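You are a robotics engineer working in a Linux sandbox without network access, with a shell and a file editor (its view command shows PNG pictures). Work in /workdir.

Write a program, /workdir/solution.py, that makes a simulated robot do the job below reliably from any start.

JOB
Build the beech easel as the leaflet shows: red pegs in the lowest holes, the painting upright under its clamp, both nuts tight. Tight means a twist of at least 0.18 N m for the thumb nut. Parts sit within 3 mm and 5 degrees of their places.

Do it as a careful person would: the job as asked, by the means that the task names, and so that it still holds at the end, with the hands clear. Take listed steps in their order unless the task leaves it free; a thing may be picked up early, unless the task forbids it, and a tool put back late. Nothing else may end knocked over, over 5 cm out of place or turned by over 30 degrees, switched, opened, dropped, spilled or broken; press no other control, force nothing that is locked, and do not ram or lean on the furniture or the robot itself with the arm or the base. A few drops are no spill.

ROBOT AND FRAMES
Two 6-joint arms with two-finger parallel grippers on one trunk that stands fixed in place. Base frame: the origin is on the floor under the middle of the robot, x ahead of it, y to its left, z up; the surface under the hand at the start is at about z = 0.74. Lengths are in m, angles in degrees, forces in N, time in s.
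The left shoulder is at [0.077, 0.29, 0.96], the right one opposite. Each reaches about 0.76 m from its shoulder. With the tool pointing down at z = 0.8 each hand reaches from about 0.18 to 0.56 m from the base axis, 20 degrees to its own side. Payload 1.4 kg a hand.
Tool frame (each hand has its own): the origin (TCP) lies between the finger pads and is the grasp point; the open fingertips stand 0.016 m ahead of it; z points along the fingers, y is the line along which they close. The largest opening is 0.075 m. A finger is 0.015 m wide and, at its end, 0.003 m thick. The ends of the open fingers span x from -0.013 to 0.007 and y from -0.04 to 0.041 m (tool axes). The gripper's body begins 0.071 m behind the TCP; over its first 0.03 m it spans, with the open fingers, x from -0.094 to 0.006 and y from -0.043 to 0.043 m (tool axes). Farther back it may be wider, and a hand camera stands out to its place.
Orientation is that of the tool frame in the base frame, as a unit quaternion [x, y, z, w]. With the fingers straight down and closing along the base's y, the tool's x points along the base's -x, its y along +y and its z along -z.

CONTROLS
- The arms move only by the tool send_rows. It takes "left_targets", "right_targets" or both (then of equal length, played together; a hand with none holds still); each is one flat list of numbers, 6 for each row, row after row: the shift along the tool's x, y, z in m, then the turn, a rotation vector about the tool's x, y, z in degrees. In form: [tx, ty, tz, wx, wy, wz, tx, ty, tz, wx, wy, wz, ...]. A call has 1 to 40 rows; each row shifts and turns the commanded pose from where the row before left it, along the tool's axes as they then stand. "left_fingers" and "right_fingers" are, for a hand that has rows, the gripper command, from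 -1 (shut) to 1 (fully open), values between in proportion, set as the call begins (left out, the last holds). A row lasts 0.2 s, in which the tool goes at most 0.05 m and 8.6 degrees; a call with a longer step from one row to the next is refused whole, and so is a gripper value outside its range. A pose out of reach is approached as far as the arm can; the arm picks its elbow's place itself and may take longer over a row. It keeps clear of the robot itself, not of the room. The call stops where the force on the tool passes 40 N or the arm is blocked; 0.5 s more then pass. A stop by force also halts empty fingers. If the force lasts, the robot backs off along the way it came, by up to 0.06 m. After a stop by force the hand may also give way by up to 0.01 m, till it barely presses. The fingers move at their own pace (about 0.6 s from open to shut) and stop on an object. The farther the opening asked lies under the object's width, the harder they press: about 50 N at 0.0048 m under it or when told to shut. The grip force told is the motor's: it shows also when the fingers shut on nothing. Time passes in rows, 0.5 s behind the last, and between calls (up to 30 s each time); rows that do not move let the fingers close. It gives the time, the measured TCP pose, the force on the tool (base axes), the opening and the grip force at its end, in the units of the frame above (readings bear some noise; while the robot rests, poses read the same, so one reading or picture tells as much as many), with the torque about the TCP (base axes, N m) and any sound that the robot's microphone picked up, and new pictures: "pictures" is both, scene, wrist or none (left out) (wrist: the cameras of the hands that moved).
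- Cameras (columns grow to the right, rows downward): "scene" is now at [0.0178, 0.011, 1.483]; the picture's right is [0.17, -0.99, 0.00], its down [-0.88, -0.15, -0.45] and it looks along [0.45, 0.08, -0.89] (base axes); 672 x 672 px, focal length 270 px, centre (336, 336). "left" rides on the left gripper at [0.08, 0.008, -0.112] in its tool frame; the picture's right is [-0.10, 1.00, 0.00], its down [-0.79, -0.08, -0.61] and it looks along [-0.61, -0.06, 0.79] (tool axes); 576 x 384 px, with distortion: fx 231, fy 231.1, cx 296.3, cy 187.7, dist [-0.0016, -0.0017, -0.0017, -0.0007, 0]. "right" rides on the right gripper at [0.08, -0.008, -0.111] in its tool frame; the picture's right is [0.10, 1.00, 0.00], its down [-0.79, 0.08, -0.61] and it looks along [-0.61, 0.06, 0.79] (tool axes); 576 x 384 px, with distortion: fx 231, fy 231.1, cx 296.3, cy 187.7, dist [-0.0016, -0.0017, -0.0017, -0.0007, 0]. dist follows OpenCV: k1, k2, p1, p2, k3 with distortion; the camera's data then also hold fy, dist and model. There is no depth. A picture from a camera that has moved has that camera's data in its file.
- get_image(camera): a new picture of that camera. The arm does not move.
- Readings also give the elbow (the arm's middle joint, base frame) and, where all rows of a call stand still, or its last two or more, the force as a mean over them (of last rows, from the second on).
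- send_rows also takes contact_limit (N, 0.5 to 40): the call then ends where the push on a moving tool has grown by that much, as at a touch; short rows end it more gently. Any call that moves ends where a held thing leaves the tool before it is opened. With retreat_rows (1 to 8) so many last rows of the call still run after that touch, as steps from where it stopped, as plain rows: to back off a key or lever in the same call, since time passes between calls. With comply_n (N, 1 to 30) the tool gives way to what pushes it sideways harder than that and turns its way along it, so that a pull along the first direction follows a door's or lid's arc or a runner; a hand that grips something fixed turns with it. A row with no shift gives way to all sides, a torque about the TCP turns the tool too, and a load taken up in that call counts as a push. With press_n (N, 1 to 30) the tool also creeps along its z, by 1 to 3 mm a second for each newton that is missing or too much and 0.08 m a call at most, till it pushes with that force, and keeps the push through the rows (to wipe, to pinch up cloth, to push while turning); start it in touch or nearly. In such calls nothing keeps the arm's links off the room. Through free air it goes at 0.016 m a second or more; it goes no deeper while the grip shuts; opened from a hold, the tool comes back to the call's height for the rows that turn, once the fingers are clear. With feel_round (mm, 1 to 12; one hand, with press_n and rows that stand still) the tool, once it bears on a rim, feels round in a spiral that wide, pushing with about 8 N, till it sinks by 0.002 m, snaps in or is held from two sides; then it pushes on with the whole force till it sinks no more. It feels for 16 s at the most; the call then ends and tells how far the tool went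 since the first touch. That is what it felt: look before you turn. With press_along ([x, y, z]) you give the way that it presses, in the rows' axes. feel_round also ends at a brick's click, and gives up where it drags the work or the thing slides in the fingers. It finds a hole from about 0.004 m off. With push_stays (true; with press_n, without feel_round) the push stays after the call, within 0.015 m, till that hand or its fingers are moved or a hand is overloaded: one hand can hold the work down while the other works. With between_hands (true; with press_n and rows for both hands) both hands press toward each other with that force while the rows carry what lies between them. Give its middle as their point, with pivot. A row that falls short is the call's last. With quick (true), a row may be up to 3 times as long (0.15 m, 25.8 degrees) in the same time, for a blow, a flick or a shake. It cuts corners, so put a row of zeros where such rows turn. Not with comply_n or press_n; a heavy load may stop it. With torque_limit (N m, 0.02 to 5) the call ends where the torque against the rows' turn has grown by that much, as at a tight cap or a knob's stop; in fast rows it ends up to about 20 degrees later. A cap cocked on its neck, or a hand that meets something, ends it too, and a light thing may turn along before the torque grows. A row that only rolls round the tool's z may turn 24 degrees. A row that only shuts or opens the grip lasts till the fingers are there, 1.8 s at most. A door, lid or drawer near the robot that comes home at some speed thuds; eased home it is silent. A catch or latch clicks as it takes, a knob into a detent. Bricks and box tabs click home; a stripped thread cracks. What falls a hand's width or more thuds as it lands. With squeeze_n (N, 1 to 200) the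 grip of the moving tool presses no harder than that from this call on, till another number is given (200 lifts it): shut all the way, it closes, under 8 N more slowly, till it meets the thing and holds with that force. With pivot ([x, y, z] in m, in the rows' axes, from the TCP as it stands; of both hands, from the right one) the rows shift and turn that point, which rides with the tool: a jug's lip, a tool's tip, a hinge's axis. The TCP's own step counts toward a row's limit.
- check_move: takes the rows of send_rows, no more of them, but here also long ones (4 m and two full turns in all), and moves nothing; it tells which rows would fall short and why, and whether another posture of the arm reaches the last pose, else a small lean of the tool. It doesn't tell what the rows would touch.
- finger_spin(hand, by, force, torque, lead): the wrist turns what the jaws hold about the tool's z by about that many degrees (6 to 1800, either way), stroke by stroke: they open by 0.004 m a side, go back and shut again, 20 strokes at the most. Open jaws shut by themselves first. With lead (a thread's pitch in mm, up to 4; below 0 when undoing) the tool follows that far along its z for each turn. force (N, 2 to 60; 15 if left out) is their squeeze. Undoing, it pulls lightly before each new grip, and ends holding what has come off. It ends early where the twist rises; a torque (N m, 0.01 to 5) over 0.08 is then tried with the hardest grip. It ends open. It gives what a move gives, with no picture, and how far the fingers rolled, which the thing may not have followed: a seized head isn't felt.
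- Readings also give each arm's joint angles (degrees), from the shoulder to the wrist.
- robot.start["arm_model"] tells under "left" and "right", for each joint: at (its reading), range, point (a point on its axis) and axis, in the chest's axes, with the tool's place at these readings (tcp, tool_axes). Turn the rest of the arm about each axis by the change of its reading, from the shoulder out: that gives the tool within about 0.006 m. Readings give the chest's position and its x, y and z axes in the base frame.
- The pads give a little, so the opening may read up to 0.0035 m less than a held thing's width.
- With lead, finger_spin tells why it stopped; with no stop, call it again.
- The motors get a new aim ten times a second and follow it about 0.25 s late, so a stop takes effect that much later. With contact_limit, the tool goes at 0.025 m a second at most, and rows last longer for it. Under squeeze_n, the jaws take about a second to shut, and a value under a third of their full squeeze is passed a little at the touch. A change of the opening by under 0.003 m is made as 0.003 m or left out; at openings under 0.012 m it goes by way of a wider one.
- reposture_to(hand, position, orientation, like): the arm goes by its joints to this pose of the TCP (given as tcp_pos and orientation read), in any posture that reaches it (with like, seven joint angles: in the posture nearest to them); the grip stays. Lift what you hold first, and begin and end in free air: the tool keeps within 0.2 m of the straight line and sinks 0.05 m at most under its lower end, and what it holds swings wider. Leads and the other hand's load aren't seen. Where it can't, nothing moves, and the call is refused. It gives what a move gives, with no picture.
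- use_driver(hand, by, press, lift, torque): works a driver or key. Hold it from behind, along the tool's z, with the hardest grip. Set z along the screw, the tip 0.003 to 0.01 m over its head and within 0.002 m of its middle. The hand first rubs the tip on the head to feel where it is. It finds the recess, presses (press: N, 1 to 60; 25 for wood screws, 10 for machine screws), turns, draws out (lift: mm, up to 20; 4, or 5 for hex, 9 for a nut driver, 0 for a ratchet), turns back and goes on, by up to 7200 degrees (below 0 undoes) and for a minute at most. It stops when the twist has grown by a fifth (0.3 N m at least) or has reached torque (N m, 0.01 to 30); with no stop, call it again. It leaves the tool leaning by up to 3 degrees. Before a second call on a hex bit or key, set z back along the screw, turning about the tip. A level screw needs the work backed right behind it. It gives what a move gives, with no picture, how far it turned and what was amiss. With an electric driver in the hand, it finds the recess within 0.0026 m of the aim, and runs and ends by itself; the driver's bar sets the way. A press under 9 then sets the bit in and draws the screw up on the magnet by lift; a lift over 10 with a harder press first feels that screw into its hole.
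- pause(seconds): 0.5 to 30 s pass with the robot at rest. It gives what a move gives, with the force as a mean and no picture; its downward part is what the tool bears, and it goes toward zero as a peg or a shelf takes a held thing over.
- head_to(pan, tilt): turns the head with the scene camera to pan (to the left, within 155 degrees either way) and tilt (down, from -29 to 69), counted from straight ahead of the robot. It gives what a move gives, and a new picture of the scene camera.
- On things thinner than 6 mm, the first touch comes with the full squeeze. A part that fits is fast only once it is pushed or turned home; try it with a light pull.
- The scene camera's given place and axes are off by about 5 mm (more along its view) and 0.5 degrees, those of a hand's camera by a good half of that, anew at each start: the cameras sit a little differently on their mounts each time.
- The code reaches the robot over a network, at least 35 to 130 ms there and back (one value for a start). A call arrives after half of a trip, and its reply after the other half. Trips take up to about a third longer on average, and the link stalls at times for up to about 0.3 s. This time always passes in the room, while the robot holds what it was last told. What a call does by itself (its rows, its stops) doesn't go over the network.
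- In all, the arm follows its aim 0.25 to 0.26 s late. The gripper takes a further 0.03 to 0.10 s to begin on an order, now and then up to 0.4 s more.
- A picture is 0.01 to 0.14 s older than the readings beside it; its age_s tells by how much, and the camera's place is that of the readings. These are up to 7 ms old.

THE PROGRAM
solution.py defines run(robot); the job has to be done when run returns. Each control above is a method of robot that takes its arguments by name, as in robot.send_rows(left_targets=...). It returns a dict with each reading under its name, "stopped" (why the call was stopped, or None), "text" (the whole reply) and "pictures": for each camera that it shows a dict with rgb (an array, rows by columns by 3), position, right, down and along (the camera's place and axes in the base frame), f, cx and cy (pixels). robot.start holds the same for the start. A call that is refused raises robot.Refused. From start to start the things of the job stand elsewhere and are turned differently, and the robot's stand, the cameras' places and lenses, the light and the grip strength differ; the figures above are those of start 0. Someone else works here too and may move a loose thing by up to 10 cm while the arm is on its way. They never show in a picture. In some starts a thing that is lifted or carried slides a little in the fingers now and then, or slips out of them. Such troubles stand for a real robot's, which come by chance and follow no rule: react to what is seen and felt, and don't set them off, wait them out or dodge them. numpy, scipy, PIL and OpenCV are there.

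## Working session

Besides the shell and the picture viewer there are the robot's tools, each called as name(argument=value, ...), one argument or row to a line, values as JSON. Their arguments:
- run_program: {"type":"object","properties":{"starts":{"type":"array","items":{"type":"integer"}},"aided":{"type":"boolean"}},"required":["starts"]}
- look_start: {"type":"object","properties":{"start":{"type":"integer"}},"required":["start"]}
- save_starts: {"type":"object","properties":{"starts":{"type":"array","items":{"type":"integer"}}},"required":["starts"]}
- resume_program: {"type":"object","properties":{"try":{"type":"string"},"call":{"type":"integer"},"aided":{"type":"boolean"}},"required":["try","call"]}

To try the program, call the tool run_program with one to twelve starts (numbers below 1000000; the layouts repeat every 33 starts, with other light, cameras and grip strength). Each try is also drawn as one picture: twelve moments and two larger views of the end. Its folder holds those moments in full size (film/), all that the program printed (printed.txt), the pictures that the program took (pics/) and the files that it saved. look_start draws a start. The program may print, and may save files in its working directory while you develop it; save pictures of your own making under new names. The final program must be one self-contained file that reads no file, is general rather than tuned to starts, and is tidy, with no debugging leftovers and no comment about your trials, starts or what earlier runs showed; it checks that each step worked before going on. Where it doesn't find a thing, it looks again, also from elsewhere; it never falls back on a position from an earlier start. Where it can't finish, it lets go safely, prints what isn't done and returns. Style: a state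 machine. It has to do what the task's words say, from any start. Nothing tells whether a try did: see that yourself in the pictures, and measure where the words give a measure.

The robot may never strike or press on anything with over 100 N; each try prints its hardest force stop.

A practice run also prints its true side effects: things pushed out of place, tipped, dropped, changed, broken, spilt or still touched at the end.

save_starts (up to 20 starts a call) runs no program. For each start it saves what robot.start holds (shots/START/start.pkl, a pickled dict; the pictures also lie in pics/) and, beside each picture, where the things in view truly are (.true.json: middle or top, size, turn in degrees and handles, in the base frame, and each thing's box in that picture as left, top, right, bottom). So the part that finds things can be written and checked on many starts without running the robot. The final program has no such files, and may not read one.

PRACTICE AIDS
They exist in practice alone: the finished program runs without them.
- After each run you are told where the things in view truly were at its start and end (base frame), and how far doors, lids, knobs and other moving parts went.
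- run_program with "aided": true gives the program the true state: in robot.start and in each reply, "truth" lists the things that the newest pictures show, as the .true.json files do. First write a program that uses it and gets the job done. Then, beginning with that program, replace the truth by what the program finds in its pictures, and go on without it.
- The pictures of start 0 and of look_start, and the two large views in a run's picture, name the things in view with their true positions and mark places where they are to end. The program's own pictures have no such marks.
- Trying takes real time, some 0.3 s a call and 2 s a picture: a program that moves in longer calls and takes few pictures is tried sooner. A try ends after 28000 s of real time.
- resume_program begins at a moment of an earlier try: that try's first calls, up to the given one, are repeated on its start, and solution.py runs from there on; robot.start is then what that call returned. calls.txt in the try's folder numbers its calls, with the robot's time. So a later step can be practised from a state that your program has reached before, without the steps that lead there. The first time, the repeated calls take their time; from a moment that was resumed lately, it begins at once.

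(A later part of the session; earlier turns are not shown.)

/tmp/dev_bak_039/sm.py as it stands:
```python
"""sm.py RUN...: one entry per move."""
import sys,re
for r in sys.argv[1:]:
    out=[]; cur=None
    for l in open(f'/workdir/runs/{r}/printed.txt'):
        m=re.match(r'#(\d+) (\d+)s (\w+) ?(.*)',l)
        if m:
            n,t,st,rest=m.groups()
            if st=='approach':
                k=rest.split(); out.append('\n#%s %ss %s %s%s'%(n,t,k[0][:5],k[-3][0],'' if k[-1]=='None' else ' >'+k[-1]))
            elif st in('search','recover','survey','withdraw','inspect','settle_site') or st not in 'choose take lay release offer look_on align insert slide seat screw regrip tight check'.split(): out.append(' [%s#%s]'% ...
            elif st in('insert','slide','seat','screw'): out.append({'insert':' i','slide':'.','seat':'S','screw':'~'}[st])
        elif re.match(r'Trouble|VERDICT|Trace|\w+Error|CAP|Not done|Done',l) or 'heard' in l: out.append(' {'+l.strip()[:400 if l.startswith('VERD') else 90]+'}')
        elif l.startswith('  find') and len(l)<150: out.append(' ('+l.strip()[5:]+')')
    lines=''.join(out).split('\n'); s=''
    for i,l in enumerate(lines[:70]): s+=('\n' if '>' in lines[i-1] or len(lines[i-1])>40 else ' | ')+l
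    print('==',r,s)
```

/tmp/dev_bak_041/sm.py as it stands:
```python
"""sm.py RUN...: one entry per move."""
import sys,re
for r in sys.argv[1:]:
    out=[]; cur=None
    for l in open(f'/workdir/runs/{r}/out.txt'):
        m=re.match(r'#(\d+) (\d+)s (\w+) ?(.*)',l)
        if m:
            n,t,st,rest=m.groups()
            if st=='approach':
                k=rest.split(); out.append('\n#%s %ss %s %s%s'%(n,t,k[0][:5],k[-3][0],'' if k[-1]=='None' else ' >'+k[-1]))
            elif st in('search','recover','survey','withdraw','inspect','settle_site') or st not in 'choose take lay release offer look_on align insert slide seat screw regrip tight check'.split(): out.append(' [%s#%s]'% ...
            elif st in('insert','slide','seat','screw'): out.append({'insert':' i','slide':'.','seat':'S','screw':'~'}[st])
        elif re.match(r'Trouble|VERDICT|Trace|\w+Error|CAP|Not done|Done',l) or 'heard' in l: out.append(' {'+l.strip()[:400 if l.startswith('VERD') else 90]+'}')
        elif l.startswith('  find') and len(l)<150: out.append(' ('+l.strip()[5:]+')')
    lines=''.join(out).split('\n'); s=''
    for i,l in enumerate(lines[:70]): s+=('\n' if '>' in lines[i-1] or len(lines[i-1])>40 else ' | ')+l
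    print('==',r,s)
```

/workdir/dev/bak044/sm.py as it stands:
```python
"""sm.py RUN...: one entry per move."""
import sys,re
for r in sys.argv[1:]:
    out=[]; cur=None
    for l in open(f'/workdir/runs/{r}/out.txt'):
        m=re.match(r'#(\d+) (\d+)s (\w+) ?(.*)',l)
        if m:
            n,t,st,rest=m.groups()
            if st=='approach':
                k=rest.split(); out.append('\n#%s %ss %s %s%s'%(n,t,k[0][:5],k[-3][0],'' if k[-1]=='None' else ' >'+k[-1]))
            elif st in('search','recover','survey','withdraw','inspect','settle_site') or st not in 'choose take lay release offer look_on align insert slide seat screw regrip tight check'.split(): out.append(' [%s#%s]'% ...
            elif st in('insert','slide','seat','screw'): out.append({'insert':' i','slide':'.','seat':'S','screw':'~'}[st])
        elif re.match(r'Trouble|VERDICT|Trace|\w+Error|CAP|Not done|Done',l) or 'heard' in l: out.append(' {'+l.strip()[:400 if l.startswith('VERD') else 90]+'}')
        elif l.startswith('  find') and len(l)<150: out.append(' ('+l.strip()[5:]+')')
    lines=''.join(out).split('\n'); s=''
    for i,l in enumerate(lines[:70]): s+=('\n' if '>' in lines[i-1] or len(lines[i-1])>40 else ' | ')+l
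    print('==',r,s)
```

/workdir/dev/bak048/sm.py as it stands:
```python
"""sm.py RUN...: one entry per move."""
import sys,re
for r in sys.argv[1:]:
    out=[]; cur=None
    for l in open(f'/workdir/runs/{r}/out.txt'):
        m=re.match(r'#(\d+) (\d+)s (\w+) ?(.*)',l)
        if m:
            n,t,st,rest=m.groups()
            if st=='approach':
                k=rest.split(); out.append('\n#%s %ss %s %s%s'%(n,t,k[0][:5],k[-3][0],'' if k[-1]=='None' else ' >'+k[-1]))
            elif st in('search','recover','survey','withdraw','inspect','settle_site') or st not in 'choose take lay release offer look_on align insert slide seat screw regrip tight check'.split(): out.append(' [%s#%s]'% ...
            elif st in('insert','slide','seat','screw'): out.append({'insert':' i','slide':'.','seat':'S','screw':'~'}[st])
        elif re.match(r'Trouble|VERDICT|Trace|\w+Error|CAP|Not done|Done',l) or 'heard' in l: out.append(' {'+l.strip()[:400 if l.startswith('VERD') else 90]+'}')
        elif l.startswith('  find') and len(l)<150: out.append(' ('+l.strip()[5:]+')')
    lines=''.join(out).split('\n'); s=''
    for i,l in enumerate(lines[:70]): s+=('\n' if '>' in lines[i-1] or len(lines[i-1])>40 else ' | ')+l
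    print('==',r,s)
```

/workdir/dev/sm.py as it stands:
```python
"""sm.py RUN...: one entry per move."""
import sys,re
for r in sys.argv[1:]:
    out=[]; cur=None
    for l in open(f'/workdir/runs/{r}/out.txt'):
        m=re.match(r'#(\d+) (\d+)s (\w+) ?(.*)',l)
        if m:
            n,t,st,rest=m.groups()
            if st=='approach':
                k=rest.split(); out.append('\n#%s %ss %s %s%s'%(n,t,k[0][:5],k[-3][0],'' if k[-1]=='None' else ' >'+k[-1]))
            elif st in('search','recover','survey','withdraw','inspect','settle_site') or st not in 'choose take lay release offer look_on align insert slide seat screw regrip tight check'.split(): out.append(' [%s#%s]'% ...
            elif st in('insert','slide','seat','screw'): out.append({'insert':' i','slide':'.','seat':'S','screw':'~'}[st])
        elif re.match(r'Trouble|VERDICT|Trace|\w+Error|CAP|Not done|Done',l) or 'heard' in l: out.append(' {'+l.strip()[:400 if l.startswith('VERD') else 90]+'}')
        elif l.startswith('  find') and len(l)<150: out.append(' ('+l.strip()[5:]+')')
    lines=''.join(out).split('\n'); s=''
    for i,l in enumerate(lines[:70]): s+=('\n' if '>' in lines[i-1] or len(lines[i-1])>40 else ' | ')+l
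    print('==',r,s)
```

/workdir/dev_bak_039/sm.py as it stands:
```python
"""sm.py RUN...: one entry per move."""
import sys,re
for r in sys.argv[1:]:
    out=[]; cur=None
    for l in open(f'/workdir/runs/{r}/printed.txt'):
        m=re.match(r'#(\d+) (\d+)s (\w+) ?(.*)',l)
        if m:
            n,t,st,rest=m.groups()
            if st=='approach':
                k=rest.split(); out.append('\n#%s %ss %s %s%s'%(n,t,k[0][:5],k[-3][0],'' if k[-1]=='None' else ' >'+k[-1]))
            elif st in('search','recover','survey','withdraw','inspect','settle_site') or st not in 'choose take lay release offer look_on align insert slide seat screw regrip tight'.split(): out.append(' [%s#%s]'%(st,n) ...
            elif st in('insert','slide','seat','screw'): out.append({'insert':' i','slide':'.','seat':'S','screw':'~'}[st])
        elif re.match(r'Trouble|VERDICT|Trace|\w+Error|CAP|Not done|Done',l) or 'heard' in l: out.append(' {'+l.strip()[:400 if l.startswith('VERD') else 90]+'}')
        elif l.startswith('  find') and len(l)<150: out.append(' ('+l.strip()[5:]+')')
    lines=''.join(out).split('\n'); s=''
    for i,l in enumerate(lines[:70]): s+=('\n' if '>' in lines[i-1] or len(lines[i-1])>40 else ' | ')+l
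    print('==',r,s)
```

```bash
cd /workdir; python3 dev/sm.py 048_start47 | tail -n 8 | cut -c1-400; awk '/^#3[0-9][0-9] /{f=1} f' runs/048_start47/out.txt | cut -c1-160 | head -60
```

```text
#234 552s uprig l | #248 595s uprig r >0 {Trouble: the right arm stopped: stopped in row 10 (right hand): the held thing left the to} [recover#255] [search#257] (scene upri:0.98@[0.4  0.01] up[ 0 -1  0])
#259 628s uprig r >0 i.S
#288 719s uprig l | #296 736s uprig l | #311 776s uprig r >1 (right upri:0.89@[0.39 0.04] up[ 0 -1  0]) {Trouble: the upright is not rightly between the fingers.} [recover#317] [search#320]
#322 812s uprig r >1 (right upri:0.87@[0.37 0.04] up[ 0 -1  0]) {Trouble: the upright is not rightly between the fingers.} [recover#327] [search#330]
#332 847s uprig r >1 {Trouble: the upright is not rightly between the fingers.} [recover#338] [search#341]
#344 884s uprig r >1 (right upri:0.88@[0.36 0.03] up[ 0 -1  0]) {Trouble: the upright is not rightly between the fingers.} [recover#349] [search#352]
#355 921s uprig r >1 {Trouble: the upright is not rightly between the fingers.} [recover#361] [search#364]
#366 957s uprig r >1 {Trouble: the upright is not rightly between the fingers.} {VERDICT foot 0,1,0 | foot 0,1,0 | dipp -1,1,0 t2 | upri 0,1,-1}
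#305 754s lay upright left seat None
  look#306 upri:0.96 err [-1.8 -0.4  0.8] sill [-3.  2.  0.]
#307 761s release upright left seat None
  look#310 upri:0.97 err [-1.  -0.4 -0.1] sill [-3.  2.  0.]
#310 766s choose 
#311 776s approach upright right seat 1
  look#313 upri:0.00 
  look#313  
  find right upri:0.89@[0.39 0.04] up[ 0 -1  0]
  look#314 upri:0.50 err [17.2  5.4  2.9] sill [-3.  2.  0.]
#314 792s take upright right seat 1
  settle 3.8 1.1 [-0.5  0.7 -0.1  0.1 -0.6 -0.1]
Trouble: the upright is not rightly between the fingers.
#317 798s recover upright right seat 1
#320 802s search 
  look#322  
#322 812s choose 
#322 812s approach upright right seat 1
  look#323 dipp:0.28 upri:0.26 err [17.6  6.4  2.9] sill [-3.  2.  0.]
  look#323 dipp:0.31 
  find right upri:0.87@[0.37 0.04] up[ 0 -1  0]
  look#324 upri:0.50 err [-2.1 -3.8  2.9] sill [-3.  2.  0.]
#324 828s take upright right seat 1
  settle 2.3 1.3 [-0.4 -0.6  0.6 -0.4  0.7  0.1]
Trouble: the upright is not rightly between the fingers.
#327 833s recover upright right seat 1
#330 837s search 
  look#332  
#332 847s choose 
#332 847s approach upright right seat 1
  look#334 upri:0.08 err [-3.2 -2.2  2.9] sill [-3.  2.  0.]
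  look#335 upri:0.03 err [-3.3 -2.2  2.9] sill [-3.  2.  0.]
#335 863s take upright right seat 1
  settle 2.4 1.5 [-0.3 -1.1  0.6 -0.4  0.7  0.1]
Trouble: the upright is not rightly between the fingers.
#338 870s recover upright right seat 1
#341 874s search 
  look#344  
#344 884s choose 
#344 884s approach upright right seat 1
  look#345 upri:0.42 err [-3.  -4.3  2.9] sill [-3.  2.  0.]
  look#345  
  find right upri:0.88@[0.36 0.03] up[ 0 -1  0]
  look#346 upri:0.56 err [-2.9 -4.4  2.9] sill [-3.  2.  0.]
#346 900s take upright right seat 1
  settle 3.3 0.4 [-0.2  0.2  0.1  0.3  0.1 -0. ]
Trouble: the upright is not rightly between the fingers.
#349 906s recover upright right seat 1
#352 910s search 
  look#355  
#355 921s choose 
#355 921s approach upright right seat 1
  look#357 upri:0.08 err [-4.5 -0.7  2.9] sill [-3.  2.  0.]
  look#358 upri:0.07 err [-4.5 -0.7  2.9] sill [-3.  2.  0.]
#358 937s take upright right seat 1
  settle 2.7 1.3 [-0.7  0.1  0.8 -0.4  0.5  0.1]
Trouble: the upright is not rightly between the fingers.
#361 943s recover upright right seat 1
#364 947s search 
  look#366  
```

```bash
cd /workdir; python3 dev/sm.py 048_start37 | tail -n 8 | cut -c1-600; cat dev/planner.py | sed -n '1,167p'
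```

```text
#27 102s dippe r | #40 147s clamp r | #51 182s sill r >0
#66 225s foot r >0 i i.S
#110 317s foot l | #127 370s foot r >1 i i.S
#169 465s dippe r >0 i [withdraw#193] i i i i.S [drag#258]
#268 646s uprig l | #281 689s uprig r >0 i.S
#312 776s uprig l | #325 815s uprig r >1 i [withdraw#352] i [withdraw#370] i [withdraw#387] i [withdraw#404] i [withdraw#421] i.S
#445 1074s peg r | #459 1126s peg l >0 i.S
#493 1217s peg l | #508 1268s peg r | #520 1298s peg r | #531 1319s peg r | #542 1340s peg r {Trouble: no way to take the peg.} [recover#553] [search#553] {Trouble: no way to take the peg.} [recover#556] [search#556] {Trouble: no way to take the peg.} [recover#557] [search#557] {Trouble: no way to take the peg.} [recover#558] [search#558] {Trouble: no way to take the peg.} [recover#559] [search#559] {Trouble: no way to take the peg.} {VERDICT foot 0,1,0 | foot 0,0,0 | dipp 0,1,1 | upri 0,0,-1 | peg 1,0,0 | upri 0,1,-1}

# ---------------------------------------------------------------- what to move next, and how

@dataclass
class Move:
    """One part taken by one hand and put in a seat (target in the easel's frame) or on the table.

    The closing fingers turn the part by `swing`. A part that is out of reach is raked nearer instead;
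    one that lies on the wrong side is let go tilted, so that it tips over.
    """
    cost: float
    part: Part
    hand: str
    grasp: Grasps
    slack: tuple
    swing: np.ndarray
    target: np.ndarray
    seat: int = None
    raked: bool = False
    tipped: bool = False
    origin: np.ndarray = None
    watched: bool = False
    braced: bool = False
    misses: int = 0
    retakes: int = 0
    strokes: int = 0
    turned: float = 0.0
    loaded: int = 0
    tight: bool = False
    tried: list = field(default_factory=list)
    shunned: list = field(default_factory=list)


def cheapest(moves):
    return min(filter(None, moves), key=lambda move: move.cost, default=None)


def parked(hand):
    side = SIDE[hand]
    return ik(hand, at(SHOULDER[hand] * [1, 1, 0]) @ rz(70 * side) @ shift(0.24, 0, 1.0) @ DOWN)


def lookouts(hand):
    """Joint angles from which a hand's camera sees a good piece of the table."""
    poses = [at(SHOULDER[hand] * [1, 1, 0]) @ rz(azimuth * SIDE[hand]) @ shift(radius, 0, 0.92) @ ry(pitch) @ DOWN
             for radius, pitch in ((0.27, 8), (0.42, -5)) for azimuth in (-45, -15, 15, 40)]
    return ik(hand, np.array(poses + [poses[2] @ rz(90 * SIDE[hand])]))


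def risk(cost):
    """One step that is very hard weighs more than several that are somewhat hard."""
    return cost + 0.05 * np.square(cost)


def best_few(cost, count, within=3.0):
    """Some of the cheap options, the cheapest first."""
    order = np.argsort(cost)[:(cost < cost.min(initial=1e6) + within).sum()]
    return order[np.unique((np.linspace(0, 1, count) ** 2 * (len(order) - 1)).astype(int))] if len(order) else order


class Planner:
    FOOTPRINT = np.array([[[-100, 100], [-14, 14], [0, 60]], [[-85, 85], [-123, 30], [0, 60]],
                          [[-26, 26], [-169, -123], [0, 60]]]) * MM
    SLACKS = np.array([0.028, 0.016, 0.009])
    ELBOW_ROOM = 0.03
    LIFT = 0.035
    DETOUR, DEAD_END = 1.5, 30.0

    def __init__(self, world):
        self.world, self.site, self.failed = world, None, []

    def easel(self):
        return self.site if self.world.sill.seat is None else self.world.sill.pose()

    def offset(self, hand):
        return self.world.tools[hand].offset()

    def loose(self, kind=None):
        return [part for part in self.world.parts if part.loose() and kind in (None, part.kind)]

    def open_seats(self, kind):
        taken = [part.seat for part in self.world.parts if part.kind is kind]
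        return [seat for seat in range(len(kind.seats)) if seat not in taken]

    def obstacles(self, without=()):
        obstacles = Obstacles()
        obstacles.boxes += self.world.furniture.boxes
        for part in self.world.parts:
            if part.found and part not in without and not isinstance(part.parent, Tool):
                obstacles.add_part(part.kind, part.pose(), part)
        return obstacles

    def obstacles_then(self, kind, without=()):
        """The obstacles as they will be when it is the turn of a kind of part."""
        earlier = ORDER[:ORDER.index(kind)]
        obstacles = self.obstacles([part for part in self.loose() if part.kind in earlier] + list(without))
        for other in earlier:
            for seat in self.open_seats(other):
                obstacles.add_part(other, self.easel() @ other.seats[seat])
        return obstacles

    def room(self, hand, poses, width, obstacles, slacks=SLACKS):
        """The cost of the room that arm and hand have along some ways (n, k, 4, 4), and the best opening."""
        q, other = ik(hand, poses), whole_arm(OTHER[hand], parked(OTHER[hand]))
        cost = np.full((len(slacks), len(poses)), np.inf)
        for k, w in itertools.product(range(len(slacks)), np.unique(width)):
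            which = (width == w) & (cost.min(0) > 0.3 * k)
            if which.any():
                space = Space(hand, min(w + slacks[k], FULL_OPENING), obstacles, other=other)
                room = space.clearance(q[which].reshape(-1, 6), 2.0).reshape(which.sum(), -1).min(1)
                cost[k, which] = room_cost(room) + 0.3 * k
        return cost.min(0), slacks[cost.argmin(0)]

    def ways(self, T, grasps):
        """The tool's poses on the way to a part on the table, at it, and lifted."""
        grip = T @ grasps.poses
        return np.stack([grip @ shift(z=-grasps.overlap - 0.012), grip, shift(z=self.LIFT) @ grip], -3)

    def swings(self, part, grasps):
        """The turns (in its frame) that a part may make as it is gripped, with their costs: none first, then some."""
        kind, T = part.kind, part.pose()
        if kind.round and abs(T[2, 2]) > 0.5:
            yield kind.spins[:, None] @ np.tile(SAME, (len(grasps.cost), 1, 1)), 0.0
            return
        others, balls = self.obstacles([part]), part_balls(kind, 0.02)
        for angles in ([0], [-10, 10], [-20, 20], [-35, 35])[:4 if kind.name == 'peg' else 3]:
            poses = about((T @ grasps.poses)[:, :3, 3], rz(np.array(angles))[:, None]) @ T
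            room = others.clearance(carried(poses.reshape(-1, 4, 4), balls)).reshape(poses.shape[:2]) if any(angles) else FAR
            yield inv(T) @ poses, np.where(room > 0.003, angles[-1] / 4, np.inf)

    def picks(self, part, hand, obstacles):
        """For each grasp of a loose part: its cost, the opening, and how the part swings."""
        T = part.pose()
        grasps = grasps_of(part.kind.name, upward_axis(T))
        for swings, cost in self.swings(part, grasps):
            ways = self.ways(T @ swings, grasps)
            cost, slack = cost + reach_cost(hand, ways, self.offset(hand)), np.zeros(ways.shape[:2])
            which = np.isfinite(cost)
            if which.any():
                room, slack[which] = self.room(hand, ways[which][:, :2], grasps.width[np.nonzero(which)[1]], obstacles)
                cost[which] += room
            for failed_hand, tool in self.failed:
                distance, angle = gap(ways[:, :, 1], tool)
                cost += 2.0 * ((failed_hand == hand) & (distance < 0.015) & (angle < 12))
            if np.isfinite(cost).any():
                break
        best = cost.argmin(0), np.arange(len(grasps.cost))
        return cost[best], slack[best], swings[best]

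    def arm_cost(self, kind, seat, hand, easel, poses):
        """How hard it is for an arm to follow the ways (n, k, 4, 4) of some fittings, and one of the routes."""
        ways, offset = easel @ poses, self.offset(hand)
        tilted = np.min([reach_cost(hand, easel @ (moves @ poses[:, 2:3]), offset) for moves in tilts_of(kind.name, seat)], 0)
        if kind.name == 'nut':
            tilted = np.minimum(tilted, 3)
        return np.maximum(reach_cost(hand, ways, offset), tilted) + span_cost(hand, ways[..., 2, :, :]) * (kind.entry > 0)

    def fits(self, kind, up, seat, hand, obstacles, count=200):
        """The fittings that an arm can do where the easel is, with their costs."""
        fittings, easel = fittings_of(kind.name, up, seat, hand), self.easel()
        cost = fittings.cost + self.arm_cost(kind, seat, hand, easel, fittings.poses)
        room, order = np.full(len(cost), np.inf), np.argsort(cost)[:np.isfinite(cost).sum()]
        for first in range(0, len(order), count):
            which = order[first:first + count]
            width = grasps_of(kind.name, up).width[fittings.grasp[which]]
            ways = easel @ fittings.poses[which]
            room[which] = self.room(hand, ways, width, obstacles, self.SLACKS[1:])[0] + body_cost(hand, ways[:, 2])
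```

```bash
cd /workdir; cat dev/finder.py
```

```text
# ---------------------------------------------------------------- finding things on the table
# A surface's looks are its red, green and blue as shares of the table's, on top faces and on sides.

LOOKS_OF = {'table': [(1, 1, 1), (1, 1, 1)], 'unknown': [(1.5, 0.9, 0.65), (1.5, 1.1, 1.0)],
            'beech': [(2.05, 1.05, 0.63), (1.1, 0.58, 0.35)], 'walnut': [(1.3, 0.62, 0.47), (0.6, 0.31, 0.25)],
            'red': [(1.7, 0.52, 0.42), (1.3, 0.42, 0.34)], 'black': [(0.58, 0.42, 0.41), (0.3, 0.26, 0.26)],
            'hole': [(0.6, 0.3, 0.15), (0.6, 0.3, 0.15)], 'brass': [(1.4, 0.7, 0.28), (1.2, 0.6, 0.25)],
            'steel': [(1.15, 0.89, 0.88), (0.68, 0.68, 0.68)], 'mirror': [(1.15, 0.89, 0.88), (0.68, 0.68, 0.68)],
            'canvas': [(2.3, 1.66, 1.52), (1.65, 1.24, 1.12)],
            'meadow': [(0.9, 0.8, 0.45), (0.7, 0.62, 0.36)], 'trees': [(1.8, 1.45, 1.35), (1.4, 1.13, 1.05)],
            'sky': [(2.3, 1.75, 1.7), (1.8, 1.38, 1.33)]}
MARGIN = 14
TO_TINT = np.float32([[0.25, 0.5, 0.25], [1.0, 0, -1.0], [1.2, -2.4, 1.2]]).T
TINTS = (np.float32([LOOKS_OF[name] for name in SURFACES]) - 1) @ TO_TINT


def ways_up(kind):
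    """The directions that may point up when a part lies on the table, the usual one first."""
    if kind.round:
        return [(0, 0, 1), (0, 1, 0), (0, 0, -1), (0, 0.956, 0.29), (0, 0.69, 0.72)][:5 if kind.name == 'nut' else 2]
    size = kind.shape.hi - kind.shape.lo
    axes = [tuple(np.eye(3)[k] * s + 0.0) for k in (2, 0, 1) for s in (1, -1) if size[k] < 0.105]
    kept = [upward_axis(kind.rest)]
    for up in axes:
        if (np.abs(kind.spins[:, :3, :3] @ up - np.array(kept)[:, None]).max(-1) > 0.01).all():
            kept.append(up)
    return kept


@functools.cache
def probes_of(name, up):
    """Points on the top faces of a lying part, their surfaces, and points on the table around it."""
    kind, T = KINDS[name], resting(KINDS[name], up)
    line = np.arange(-kind.shape.radius - 0.008, kind.shape.radius + 0.008, MM)
    floor = np.stack(np.broadcast_arrays(line[:, None], line, TABLE_Z), -1)
    eye = np.array([0, 0, 20.0])
    distance, _, surface, owner = cast([(kind.shape, T)], eye, unit(floor.reshape(-1, 3) - eye))
    inside = (owner == 0).reshape(floor.shape[:2]).astype(np.uint8)
    within, beyond = [cv2.distanceTransform(mask, cv2.DIST_L2, 5).ravel() for mask in (inside, 1 - inside)]
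    random = np.random.default_rng(0)
    top, around = [random.permutation(np.nonzero(mask)[0])[:count]
                   for mask, count in ((within > 2, 64), (np.abs(beyond - 5) < 1, 40))]
    points = floor.reshape(-1, 3).copy()
    points[top, 2] = eye[2] - distance[top]
    return points[top], surface[top], points[around]


def distance_to(mask):
    return cv2.distanceTransform(np.uint8(mask == 0), cv2.DIST_L2, 5) * CELL


def hull_of(mask):
    filled = np.zeros(mask.shape, np.uint8)
    return (cv2.fillConvexPoly(filled, cv2.convexHull(cv2.findNonZero(np.uint8(mask))), 1) if mask.any() else filled) > 0


class TopView:
    """A picture laid flat on the table's plane; what known things hide is left out."""

    def __init__(self, picture, camera, things, balls, table):
        self.eye = eye = camera[:3, 3]
        self.rays = unit(MAP - eye)
        seen = apply(inv(camera), MAP)
        pixels = picture.project(seen)
        self.in_view = picture.inside(pixels) & (seen[..., 2] > 0.3 * norm(seen))
        hidden = np.zeros(MAP.shape[:2], np.uint8)
        for shape, T in things:
            window, _, _, covered = self.render(shape, T)
            hidden[window] |= covered
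        for ball in balls[balls[:, 2] < eye[2] - 0.1]:
            radius = (ball[3] + 0.02) * (eye[2] - TABLE_Z) / (eye[2] - ball[2]) / CELL
            cv2.circle(hidden, tuple(int(v) for v in self.cells(ball[:3])[::-1]), int(radius), 1, -1)
        self.visible = self.in_view & (cv2.dilate(hidden, np.ones((3, 3))) == 0)
        rgb = picture.sample(pixels) + picture.dark
        hue = np.log(rgb[..., :1] / rgb[..., 1:]).sum(-1)
        known = self.visible & (table > 0.01)
        usual = np.percentile(hue[known], 35) if known.any() else 0.0
        self.bare = self.visible & (np.abs(hue - usual) < 0.25)
        rgb = rgb / self.shade(rgb.mean(-1))[..., None]
        weighted = cv2.resize(np.dstack([rgb, np.ones_like(hue)]) * self.bare[..., None], None, None, 0.125, 0.125, cv2.INTER_AREA)
        weighted = cv2.resize(cv2.GaussianBlur(weighted, (0, 0), 3) + 0.01 * weighted.mean((0, 1)) + 1e-9, hue.shape[::-1])
        self.tint = cv2.GaussianBlur((rgb * weighted[..., 3:] / weighted[..., :3] - 1) @ TO_TINT, (0, 0), 0.8)
        self.visible &= (distance_to(hull_of(distance_to(~self.bare) > 0.015)) < 0.015) | (table > 0.01)
        self.padded = np.pad(np.dstack([self.tint, np.ones_like(hue)]) * self.visible[..., None], [(MARGIN, MARGIN)] * 2 + [(0, 0)])
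        self.focal, self.likeness = picture.f[0], {}
        self.near_table = self.visible & (distance_to(distance_to(self.bare) > 0.1) > 0.1)

    def shade(self, brightness):
        """The share of the light that the robot's body leaves to the bare table just before it."""
        bare = self.bare & (np.abs(MAP[..., 1]) < 0.41)
        lit, shade = bare & (np.abs(MAP[..., 0] - 0.27) < 0.03), np.ones(bare.shape, np.float32)
        for row in np.nonzero((MAP[:, 0, 0] < 0.24) & (bare.sum(1) > 25) & (lit.sum() > 300))[0]:
            share = np.median(brightness[row, bare[row]]) / np.median(brightness[lit])
            shade[row, bare[row]] = np.interp(share, (0.25, 0.7, 0.85), (0.25, 0.7, 1))
        return shade

    def cells(self, points):
        """Where points appear on the map."""
        scale = (self.eye[2] - TABLE_Z) / np.maximum(self.eye[2] - points[..., 2:], 0.01)
        return (self.eye[:2] + (points[..., :2] - self.eye[:2]) * scale - MAP[0, 0, :2]) / CELL

    def render(self, shape, T):
        """The window of the map around a thing, and in it: its surfaces, its sides, and its outline filled."""
        cells = self.cells(apply(T, corners(np.c_[shape.lo, shape.hi].ravel())))
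        low, high = [np.clip(v, 0, MAP.shape[:2]).astype(int) for v in (cells.min(0) - 4, cells.max(0) + 5)]
        window = slice(low[0], high[0]), slice(low[1], high[1])
        rays = self.rays[window]
        _, normal, surface, owner = cast([(shape, T)], self.eye, rays.reshape(-1, 3))
        return window, *[a.reshape(rays.shape[:2]) for a in (surface, normal[:, 2] < 0.7, owner == 0)]

    def like(self, surface):
        """How much each cell looks like the top of a surface; where it is hidden, nothing speaks for or against."""
        if surface not in self.likeness:
            least = [0.3, 0.1, 0.1] if TINTS[surface, 0].any() else [0.5, 0.25, 0.25]
            width = np.maximum(0.4 * norm(TINTS[surface, 0]), np.float32(least))
            like = np.exp(-0.5 * np.square((self.tint - TINTS[surface, 0]) / width).sum(-1))
            self.likeness[surface] = np.where(self.visible, like, np.float32(0.35))
        return self.likeness[surface]

    def score(self, probes, places, count=None):
        """A quick rating of places (x, y, turn in rad) by the first so many probes."""
        def lookup(surface, points):
            cos, sin = np.cos(places[:, 2:]), np.sin(places[:, 2:])
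            x, y, z = np.float32(points.T)
            scale = np.float32((self.eye[2] - TABLE_Z) / (self.eye[2] - z) / CELL)
            eye, origin = np.float32(self.eye), np.float32((self.eye - MAP[0, 0]) / CELL)
            return cv2.remap(self.like(surface), (places[:, 1:2] - eye[1] + sin * x + cos * y) * scale + origin[1],
                             (places[:, :1] - eye[0] + cos * x - sin * y) * scale + origin[0], cv2.INTER_LINEAR)

        top, surfaces, around = [p[:count] for p in probes]
        raised = around + UP * (probes[0][:, 2].max() - TABLE_Z)
        inside = sum(lookup(s, top[surfaces == s]).sum(1) for s in np.unique(surfaces)) / len(top)
        return inside * (0.4 + 0.6 * np.maximum(*[lookup(SURFACE_ID['table'], p) for p in (around, raised)]).mean(1))

    def proposals(self, kind, up):
        """The likeliest poses of a part that lies with some axis up."""
        probes = top, surfaces, _ = probes_of(kind.name, up)
        surface, size = np.bincount(surfaces).argmax(), norm(top[:, :2]).max()
        turns = np.zeros(1) if kind.round and abs(up[2]) == 1 else steps(0, 2 * math.pi, 0.005 / size)[1:]
        cells = MAP[::2, ::2][((self.like(surface) > 0.3) & self.near_table)[::2, ::2]]
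        random = np.random.default_rng(0)
        cells, places = random.permutation(cells)[:4000], []
        for anchor in top[surfaces == surface][:2]:
            spot = self.eye + (cells - self.eye) * (self.eye[2] - anchor[2]) / (self.eye[2] - TABLE_Z)
            middle = spot[:, None, :2] - apply(rz(np.degrees(turns)), anchor)[:, :2]
            places.append(np.dstack([middle, np.broadcast_to(turns, middle.shape[:2])]).reshape(-1, 3))
        places = np.float32(np.vstack(places))
        for count, kept in ((6, 20000), (None, 3000)) if len(places) else ():
            scores = np.concatenate([self.score(probes, some, count) for some in np.array_split(places, len(places) // 20000 + 1)])
            places = places[np.argsort(-scores)[:kept]]
        poses = []
        while len(places) and len(poses) < 20:
            best = places[0]
            places = places[(norm(places[:, :2] - best[:2]) > max(0.6 * size, 0.02)) | (np.abs(np.cos(places[:, 2] - best[2])) < 0.8)]
            for width in (0.003, 0.0015, 0.0007):
                tried = np.float32(np.vstack([best, best + random.normal(0, width, (80, 3)) * [1, 1, (len(turns) > 1) / size]]))
                best = tried[self.score(probes, tried).argmax()]
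            for turn in (0, 180)[:len(turns)]:
                poses.append(self.centred(kind, shift(*best[:2]) @ rz(math.degrees(best[2]) + turn) @ resting(kind, up)))
        return poses

    def paint(self, kind, T):
        """The window around a part, its outline filled, and the tints that it should give there."""
        window, surface, side, covered = self.render(kind.shape, T)
        tints = TINTS[surface, side.astype(int)] * covered[..., None]
        blur = math.hypot(0.8, 0.5 * norm(T[:3, 3] - self.eye) / self.focal / CELL)
        return window, covered, cv2.GaussianBlur(tints, (0, 0), blur) if covered.any() else tints

    def centred(self, kind, T):
        """The pose shifted on the table to where the part explains most."""
        window, covered, wanted = self.paint(kind, T)
        if not covered.any():
            return T
        wide = tuple(slice(w.start, w.stop + 2 * MARGIN) for w in window)
        gain = cv2.matchTemplate(self.padded[wide], np.dstack([2 * wanted, -0.7 * np.square(wanted).sum(-1)]), cv2.TM_CCORR)
        gain = cv2.resize(gain, None, None, 5, 5, cv2.INTER_CUBIC)
        move = ((np.array(np.unravel_index(gain.argmax(), gain.shape)) - 2) / 5 - MARGIN) * CELL
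        return shift(*move * (self.eye[2] - T[2, 3] - 0.01) / (self.eye[2] - TABLE_Z)) @ T

    def rate(self, kind, T):
        """How much of the picture a part at a pose explains, that as a share of its due, and its share in sight."""
        window, covered, wanted = self.paint(kind, T)
        visible = self.visible[window]
        if (covered & visible).sum() < 10:
            return 0.0, 0.0, 0.0
        near = visible & (cv2.dilate(np.uint8(covered), np.ones((3, 3))) > 0)
        weight = [0.35 if kind.shape.surface == 'steel' else 1, 1, 1]
        tint, wanted = self.tint[window][near] * weight, wanted[near] * weight
        rest = np.square(tint - wanted).sum()
        return np.square(tint).sum() - rest, 1 - rest / np.square(wanted).sum(), visible[covered].mean()

    def turned_round(self, kind, T):
        """Whether a part explains the picture better when it lies in the same place the other way round."""
        turned = about(apply(T, kind.shape.middle), rz(180)) @ T
        if gap(turned, T @ kind.spins)[1].min() < 10:
            return False
        turned = self.centred(kind, turned)
        return self.cover(kind, turned)[self.cover(kind, T)].mean() > 0.6 and self.rate(kind, turned)[0] > 1.02 * self.rate(kind, T)[0]

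    def cover(self, kind, T):
        window, _, _, covered = self.render(kind.shape, T)
        mask = np.zeros(MAP.shape[:2], bool)
        mask[window] = covered
        return mask


class Finder:
    """Finds the parts, the table's free top and the other things on it."""
    LIKELY = {'beech': 0.84, 'walnut': 0.8, 'red': 0.7, 'black': 0.86, 'canvas': 0.7, 'steel': 0.5}

    def __init__(self, world):
        self.world = world

    def view(self, picture, camera, without=()):
        world = self.world
        things = [(shape, T) for shape, T, frame in world.scenery()[1:] if frame not in without] + [(PLATE, SAME)]
        balls = [whole_arm(hand, world.tools[hand].angles()) for hand in HANDS if hand != camera]
        return TopView(picture, world.cameras[camera].pose(), things, np.vstack(balls), world.table)

    def check(self, picture, camera, parts, strict=False):
        """Counts as lost those of some loose parts whose places are in sight and do not show them."""
        view = self.view(picture, camera, parts)
        for part in parts:
            gain, quality, in_sight = view.rate(part.kind, part.pose())
            if in_sight > 0.5 and unit(view.eye - part.middle())[2] > 0.55:
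                least = self.LIKELY[part.kind.shape.surface] - (0.05 if strict else 0.35)
                part.found = gain > 0 and quality > least or self.world.support.get(part, 0) > 0.65
                part.found &= not (strict and view.turned_round(part.kind, part.pose()))

    def review(self, picture, camera, part):
        """Decides from close by which way up a round part has come to lie."""
        world, kind, middle, options = self.world, part.kind, part.middle(), []
        eye = world.cameras[camera].pose()[:3, 3]
        for up in ways_up(kind):
            for turn in np.arange(0, 360, 360 if abs(up[2]) == 1 else 30):
                T = rz(turn) @ resting(kind, up)
                spot = eye + (middle - eye) * (eye[2] - apply(T, kind.shape.middle)[2]) / (eye[2] - middle[2])
                part.lay(shift(*spot[:2]) @ T, on_table(3, 10 * (abs(up[2]) < 1)))
                fit = world.fit(picture, camera, [part])
                options.append((fit.support[part] + 0.05 * (up[2] == 1), part.nominal, part.spread, fit))
        rating, T, doubt, fit = max(options, key=lambda option: option[0])
        part.lay(T, doubt)
        fit.accept()
        part.found, part.upset = rating > 0.3, rating < 0.6

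    def lost(self):
        return [part for part in self.world.parts if not part.found]

    def find(self, picture, camera):
        """Gives the lost parts the places that explain the picture best; tells whether any was found."""
        lost, view, options = self.lost(), self.view(picture, camera), []
        for kind in dict.fromkeys(part.kind for part in lost):
            upset = any(part.upset for part in lost if part.kind is kind)
            for k, up in enumerate(ways_up(kind)[:None if upset else 1]):
                for T in view.proposals(kind, up):
                    gain, quality, in_sight = view.rate(kind, T)
                    if quality > self.LIKELY[kind.shape.surface] and in_sight > 0.55 and self.possible(kind, T):
                        options.append((gain * quality ** 4 * (1 - 0.05 * (k > 0)), quality, kind, T))
        taken = np.zeros(MAP.shape[:2], bool)
        for _, quality, kind, T in sorted(options, key=lambda option: -option[0]):
            part, cover = next(part for part in lost if part.kind is kind), view.cover(kind, T)
            if taken[cover].mean() < 0.3 and not part.found:
                taken |= cover
                part.lay(T, on_table(2.5, 0 if kind.round and abs(T[2, 2]) > 0.9 else 0.15 / kind.shape.radius))
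                part.shy = camera != 'scene'
                part.quality = quality
        return taken.any()

    def possible(self, kind, T):
        """Whether a part can lie at a pose: not far off, and not within the other things on the table."""
        middle = apply(T, kind.shape.middle)
        return middle[0] < 0.78 and self.world.furniture.clearance(np.r_[middle, 0][None, None])[0] > 0

    def map_table(self, picture):
        """Takes the table's bare top as free room, and what else stands on it as obstacles."""
        world = self.world
        view = self.view(picture, 'scene', world.parts)
        free = view.bare.copy()
        for part in world.parts:
            if part.found:
                free |= cv2.dilate(view.cover(part.kind, part.pose()).astype(np.uint8), np.ones((5, 5))) > 0
        free = cv2.morphologyEx(free.astype(np.uint8), cv2.MORPH_OPEN, np.ones((3, 3)))
        labels = cv2.connectedComponents(free)[1]
        free = (labels == np.bincount(labels[world.table > 0], minlength=2)[1:].argmax() + 1).astype(np.uint8)
        free = cv2.morphologyEx(free, cv2.MORPH_CLOSE, np.ones((7, 7)))
        world.table = distance_to(free == 0) - distance_to(free)
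        others = cv2.morphologyEx(((free == 0) & hull_of(free) & view.visible).astype(np.uint8), cv2.MORPH_OPEN, np.ones((9, 9)))
        if self.lost():
            _, labels, sizes, _ = cv2.connectedComponentsWithStats(others)
            others &= sizes[labels, cv2.CC_STAT_AREA] > 0.02 / CELL ** 2
        world.furniture = Obstacles()
        for column in range(0, MAP.shape[1], 20):
            rows = np.nonzero(others[:, column:column + 20].any(1))[0]
            if len(rows):
                self.add_obstacle(view, free[:, column:column + 20].all(1), rows[0], column)

    def add_obstacle(self, view, free, row, column):
        """A stepped block from where a thing stands, as high as the strip of the table that it hides allows."""
        (near, right, _), behind = MAP[row, column], np.nonzero(free[row:])[0]
        depth = behind[0] * CELL if len(behind) else 0.4
        height = min((view.eye[2] - TABLE_Z) * depth / (near + depth - view.eye[0]), 0.28)
        boxes = [[(near + k * 0.035, near + min(depth, 0.25)), (right, right + 20 * CELL), (0, min(0.095 * (k + 1), height))]
                 for k in range(math.ceil(height / 0.095))]
        self.world.furniture.add(shift(z=TABLE_Z), np.array(boxes))
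```

```bash
cd /workdir; sed -n '293,486p' dev/planner.py; sed -n '510,540p' dev/planner.py
```

```text
    # -------- the next move

    def next_move(self, kind):
        """The next move toward filling a seat of this kind, or None."""
        for part in filter(self.intrudes, self.loose()):
            move = self.aside(part) or self.unblock(part)
            if move:
                return move
        parts = self.loose(kind)
        for part in filter(Part.overturned, parts):
            move = self.tip(part) or self.unblock(part)
            if move:
                return move
        ideal, balls = min((self.ideal(part) for part in parts), key=lambda option: option[0])
        direct = cheapest(map(self.direct, parts))
        if direct and direct.cost < ideal + 2 * self.DETOUR:
            return direct
        move = cheapest([direct] + [self.aside(part) for part in parts])
        if not move or move.cost > ideal + 4 * self.DETOUR:
            cleared = self.clear(balls, parts)
            move = cleared or (move if move and move.cost < self.DEAD_END else cheapest(map(self.unblock, parts)) or move)
        return move

    def intrudes(self, part):
        """Whether a loose part lies where the easel is to stand, or so near that it could not be taken later."""
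        balls = carried(part.pose()[None], part_balls(part.kind))
        if part is self.world.sill or not self.open_seats(KINDS['upright']):
            return False
        if Obstacles().add(self.easel(), self.FOOTPRINT).clearance(balls)[0] < self.ELBOW_ROOM - 0.01:
            return True
        if Obstacles().add(self.easel(), self.FOOTPRINT + [-0.06, 0.06]).clearance(balls)[0] >= FAR:
            return False
        now, later = self.obstacles([p for p in self.loose() if p is not part]), self.obstacles_then(part.kind, [p for p in self.loose() if p is not part])
        return (all(self.picks(part, hand, later)[0].min() > 4 for hand in HANDS)
                and any(self.picks(part, hand, now)[0].min() < 2.5 for hand in HANDS))

    def ideal(self, part):
        """The least cost of fitting a part if no loose part were in the way, and the room that this takes."""
        kind, up, best = part.kind, upward_axis(part.pose()), (np.inf, None)
        for hand, seat in itertools.product(HANDS, self.open_seats(kind)):
            fittings, cost = self.fits(kind, up, seat, hand, self.obstacles(self.loose()), 25)
            if cost.min(initial=np.inf) < best[0]:
                best = cost.min(), self.swept(hand, self.easel() @ fittings.poses[cost.argmin()])
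        return best

    @staticmethod
    def swept(hand, poses):
        return carried(poses, hand_balls(hand, 0.05)).reshape(-1, 4)

    def clear(self, balls, kept):
        """A move that takes some loose part out of the room that the hand needs."""
        blockers = [] if balls is None else self.obstacles(kept).touched(balls[None], 0.008)
        return cheapest(self.aside(part, balls) for part in blockers if part in self.loose())

    def unblock(self, part):
        """A move that makes a part easier to take: a neighbour is put aside, or it is raked nearer."""
        T, fixed = part.pose(), self.obstacles([other for other in self.loose() if other is not part])
        grasps, moves = grasps_of(part.kind.name, upward_axis(T)), []
        for hand in HANDS:
            cost, _, swings = self.picks(part, hand, fixed)
            blocked = (self.picks(part, hand, self.obstacles())[0] + grasps.cost).min() > (cost + grasps.cost).min() + 1.5
            for k in best_few(cost + grasps.cost, 3) if blocked and not any(moves) else ():
                moves.append(self.clear(self.swept(hand, self.ways(T @ swings[k], grasps[k])), [part]))
        return cheapest(moves) or self.rake(part)

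    def direct(self, part):
        """The cheapest move of a part straight into a seat, or None."""
        kind, up, moves = part.kind, upward_axis(part.pose()), []
        for hand in HANDS:
            pick, slack, swings = self.picks(part, hand, self.obstacles())
            for seat in self.open_seats(kind) if np.isfinite(pick).any() else ():
                fittings, cost = self.fits(kind, up, seat, hand, self.obstacles([part]))
                total = cost + pick[fittings.grasp]
                if np.isfinite(total).any():
                    k = total.argmin()
                    g = fittings.grasp[k]
                    moves.append(Move(total[k], part, hand, grasps_of(kind.name, up)[g], (slack[g], fittings.slack[k]), swings[g],
                                      kind.seats[seat] @ kind.spins[fittings.spin[k]], seat))
        return cheapest(moves)

    def free_places(self, part, up, avoid=None):
        """Poses on the table where a part could be laid with an axis up, and how crowded each is."""
        kind = part.kind
        x, y, yaw = [a.ravel() for a in np.meshgrid(np.arange(0.22, 0.58, 0.025), np.arange(-0.58, 0.59, 0.025),
                                                    np.arange(0, 360, 90.0 if kind.round and abs(up[2]) == 1 else 20.0))]
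        places = shift(x, y) @ rz(yaw) @ resting(kind, up)
        places = places[self.world.table_room(apply(places, corners(np.c_[kind.shape.lo, kind.shape.hi].ravel()))).min(1) > 0.015]
        balls = carried(places, part_balls(kind, 0.025))
        room = self.obstacles([part]).clearance(balls)
        if part is not self.world.sill:
            room = np.minimum(room, Obstacles().add(self.easel(), self.FOOTPRINT).clearance(balls) - self.ELBOW_ROOM + 0.012)
        keep = room > 0.016
        if avoid is not None:
            low = avoid[avoid[:, 2] < TABLE_Z + kind.shape.hi[2] + 0.04]
            low = np.vstack([low[::len(low) // 150 + 1], avoid[:1]])
            keep[keep] = Obstacles().add_part(kind, SAME).clearance(carried(inv(places[keep]), low)) > 0.02
        return places[keep], np.square(np.maximum(0.038 - room[keep], 0) / 0.016)

    def put_down(self, move):
        """A free place on the table for a held part, away from those that did not work, or None."""
        part, hand = move.part, move.hand
        places, crowding = self.free_places(part, upward_axis(move.origin))
        ways = self.ways(places, move.grasp)
        cost = reach_cost(hand, ways, self.offset(hand)) + crowding + 5 * norm(places[:, :3, 3] - move.origin[:3, 3])
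        cost += sum(5.0 * (norm(places[:, :3, 3] - T[:3, 3]) < 0.06) for T in move.shunned)
        some = np.argsort(cost)[:min(150, np.isfinite(cost).sum())]
        if len(some):
            cost = cost[some] + self.room(hand, ways[some], np.full(len(some), move.grasp.width), self.obstacles(), self.SLACKS[1:2])[0]
            return places[some[cost.argmin()]] if np.isfinite(cost).any() else None

    def onward(self, part, places, obstacles):
        """For places on the table and each hand: some ways to take the part from there to a seat, costed by reach."""
        kind, up = part.kind, upward_axis(part.pose())
        grasps, options = grasps_of(kind.name, up), []
        spins = kind.spins[::3] if kind.round else SAME[None]
        for hand in HANDS:
            by_grasp = np.full(len(grasps.cost), np.inf)
            for seat in self.open_seats(kind):
                fittings, cost = self.fits(kind, up, seat, hand, obstacles, 80)
                np.minimum.at(by_grasp, fittings.grasp, cost)
            some = best_few(by_grasp, 12)
            if len(some):
                ways = self.ways((places[:, None] @ spins)[:, :, None], grasps[some]).reshape(len(places), -1, 3, 4, 4)
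                cost = reach_cost(hand, ways, self.offset(hand)) + np.tile(by_grasp[some], len(spins))
                options.append((hand, ways, np.tile(grasps.width[some], len(spins)), cost))
        return options

    def aside(self, part, avoid=None):
        """A move to a free place on the table, costed together with the best move from there into a seat."""
        kind, T = part.kind, part.pose()
        if part.moves >= 5:
            return None
        grasps, (places, crowding) = grasps_of(kind.name, upward_axis(T)), self.free_places(part, upward_axis(T), avoid)
        others, later, lay = self.obstacles([part]), self.obstacles_then(kind, [part]), []
        for hand in HANDS:
            pick, slack, swings = self.picks(part, hand, self.obstacles())
            some = best_few(pick + grasps.cost, 14)
            if len(some) and len(places):
                cost = reach_cost(hand, self.ways(places[:, None], grasps[some]), self.offset(hand)) + pick[some] + grasps.cost[some]
                lay.append((hand, grasps[some], slack[some], swings[some], 0.3 * cost))
        there = np.min([cost.min(1) for *_, cost in lay] + [np.full(len(places), np.inf)], 0)
        keep = np.nonzero(np.isfinite(there))[0]
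        if not len(keep):
            return None
        places, there = places[keep], there[keep]
        toll = self.DETOUR * (1 + part.moves) + crowding[keep] + norm(places[:, :3, 3] - T[:3, 3])
        onward = self.onward(part, places, later)
        halfway = self.DEAD_END + 30 * norm(places[:, :2, 3] - [0.38, self.easel()[1, 3] / 2])
        hope = toll + there + np.min([cost.min(1) for *_, cost in onward] + [halfway], 0)
        best = None
        for n, i in enumerate(np.argsort(hope)[:300]):
            if best and (best.cost < hope[i] + 0.5 or n > 40 and best.cost < self.DEAD_END):
                break
            then = halfway[i]
            for hand, ways, width, cost in onward:
                which = np.isfinite(cost[i])
                if which.any():
                    then = min(then, (cost[i, which] + self.room(hand, ways[i, which], width[which], later)[0]).min())
            for hand, chosen, slack, swings, cost in lay:
                which = np.nonzero(np.isfinite(cost[keep[i]]))[0]
                if len(which) and toll[i] + there[i] + then < (best.cost if best else np.inf):
                    room, release = self.room(hand, self.ways(places[i], chosen[which]), chosen.width[which], others, self.SLACKS[1:])
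                    total = toll[i] + cost[keep[i], which] + room + then
                    k, g = total.argmin(), which[total.argmin()]
                    if np.isfinite(total[k]):
                        best = cheapest([best, Move(total[k], part, hand, chosen[g], (slack[g], release[k]), swings[g], places[i])])
        return best

    def tip(self, part):
        """A move that gives an overturned part a quarter turn toward its usual way up, or None."""
        kind, T, moves = part.kind, part.pose(), []
        up, usual = np.array(upward_axis(T)), np.array(upward_axis(kind.rest))
        grasps, others = grasps_of(kind.name, tuple(up)), self.obstacles([part])
        goals = [usual] if up @ usual == 0 else [np.array(way) for way in ways_up(kind) if up @ way == 0]
        picks = {hand: self.picks(part, hand, self.obstacles()) for hand in HANDS}
        for goal, tilt in itertools.product(goals, (0, 10, 20) if kind.round else (0, 28)):
            places, crowding = self.free_places(part, unit(goal + up * math.tan(math.radians(tilt))))
            toll = crowding + norm(places[:, :3, 3] - T[:3, 3]) + 4 * norm(places[:, :2, 3] - [0.38, T[1, 3] / 2])
            for (hand, (pick, slack, swings)), height in itertools.product(picks.items(), (0.002, 0.007, 0.012, 0.018)):
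                some = np.nonzero(np.isfinite(pick))[0]
                if len(some) and len(places) and part.moves < 8:
                    room = hand_room(hand, shift(z=height) @ places[0] @ grasps.poses[some], grasps.width[some], Obstacles())[0]
                    first = room_cost(room) + pick[some] + 0.3 * grasps.cost[some] + height / 0.004 + tilt / 30
                    some, first = some[best_few(first, 10)], first[best_few(first, 10)]
                    ways = self.ways(shift(z=height) @ places[:, None], grasps[some])
                    cost = reach_cost(hand, ways, self.offset(hand)) + first + toll[:, None]
                    i, k = np.unravel_index(np.argsort(cost, None)[:min(40, np.isfinite(cost).sum())], cost.shape)
                    if len(i):
                        cost = cost[i, k] + self.room(hand, ways[i, k], grasps.width[some[k]], others, self.SLACKS[2:])[0]
                        place, g = shift(z=height) @ places[i[cost.argmin()]], some[k[cost.argmin()]]
                        move = Move(cost.min(), part, hand, grasps[g], (slack[g], self.SLACKS[2]), swings[g], place, tipped=True)
                        moves += [move] * int(cost.min() < np.inf)
        return cheapest(moves)
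    def rake(self, part):
        """A move that lays the shut fingers over a lying part and draws it nearer, or None."""
        T, shape, moves = part.pose(), part.kind.shape, []
        flat = at(part.middle() * [1, 1, 0]) @ rz(heading(T[:3, int(abs(T[2, 0]) > 0.7)]))
        others, balls = self.obstacles([part]), part_balls(part.kind, 0.02)
        pitch, roll = [a.ravel() for a in np.meshgrid((20, 30, 38, 45, 50), (0, -60, 60, -90, 90))]
        for hand, axes, pull in itertools.product(HANDS, flat @ rz(np.arange(0, 360, 90)), (0.05, 0.09)):
            away, back = flat[:2, 3] - SHOULDER[hand][:2], at(-pull * axes[:3, 0])
            far, half, top = apply(inv(axes) @ T, corners(np.c_[shape.lo, shape.hi].ravel())).max(0)
            gain = norm(away) - norm(away + back[:2, 3])
            if gain < 0.4 * pull or top > TABLE_Z + 0.04 or part.moves >= 5:
                continue
            blocked = others.clearance(carried(line(T, back @ T, 0.01), balls)).min() < 0.003
            for reach, toll in ((far + 0.014, 0), (far + 0.006, 1), (0.0, 3))[:3 if far > 0.02 else 2]:
                tip = at(apply(axes, (reach, 0, top + 0.004))) @ rz(heading(away))
                tools = tip @ ry(-pitch) @ DOWN @ rz(roll) @ shift(z=-0.016)
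                ways = np.stack([tools @ shift(z=-0.02), shift(z=-0.008) @ tools, back @ tools], 1)
                cost = 0.3 * reach_cost(hand, ways, self.offset(hand)) + pitch / 25 + toll + 5 * blocked - 40 * gain + 0.05 / half
                which = np.nonzero(np.isfinite(cost))[0]
                if len(which):
                    cost = cost[which] + self.room(hand, ways[which], np.zeros(len(which)), others, np.zeros(1))[0]
                    grasp = Grasps(inv(T) @ tools[which[cost.argmin()]], 0.0, 0.008, 0.0)
                    moves += [Move(cost.min(), part, hand, grasp, (0, 0), SAME, back @ T, raked=True)] * int(cost.min() < np.inf)
        return cheapest(moves)
```

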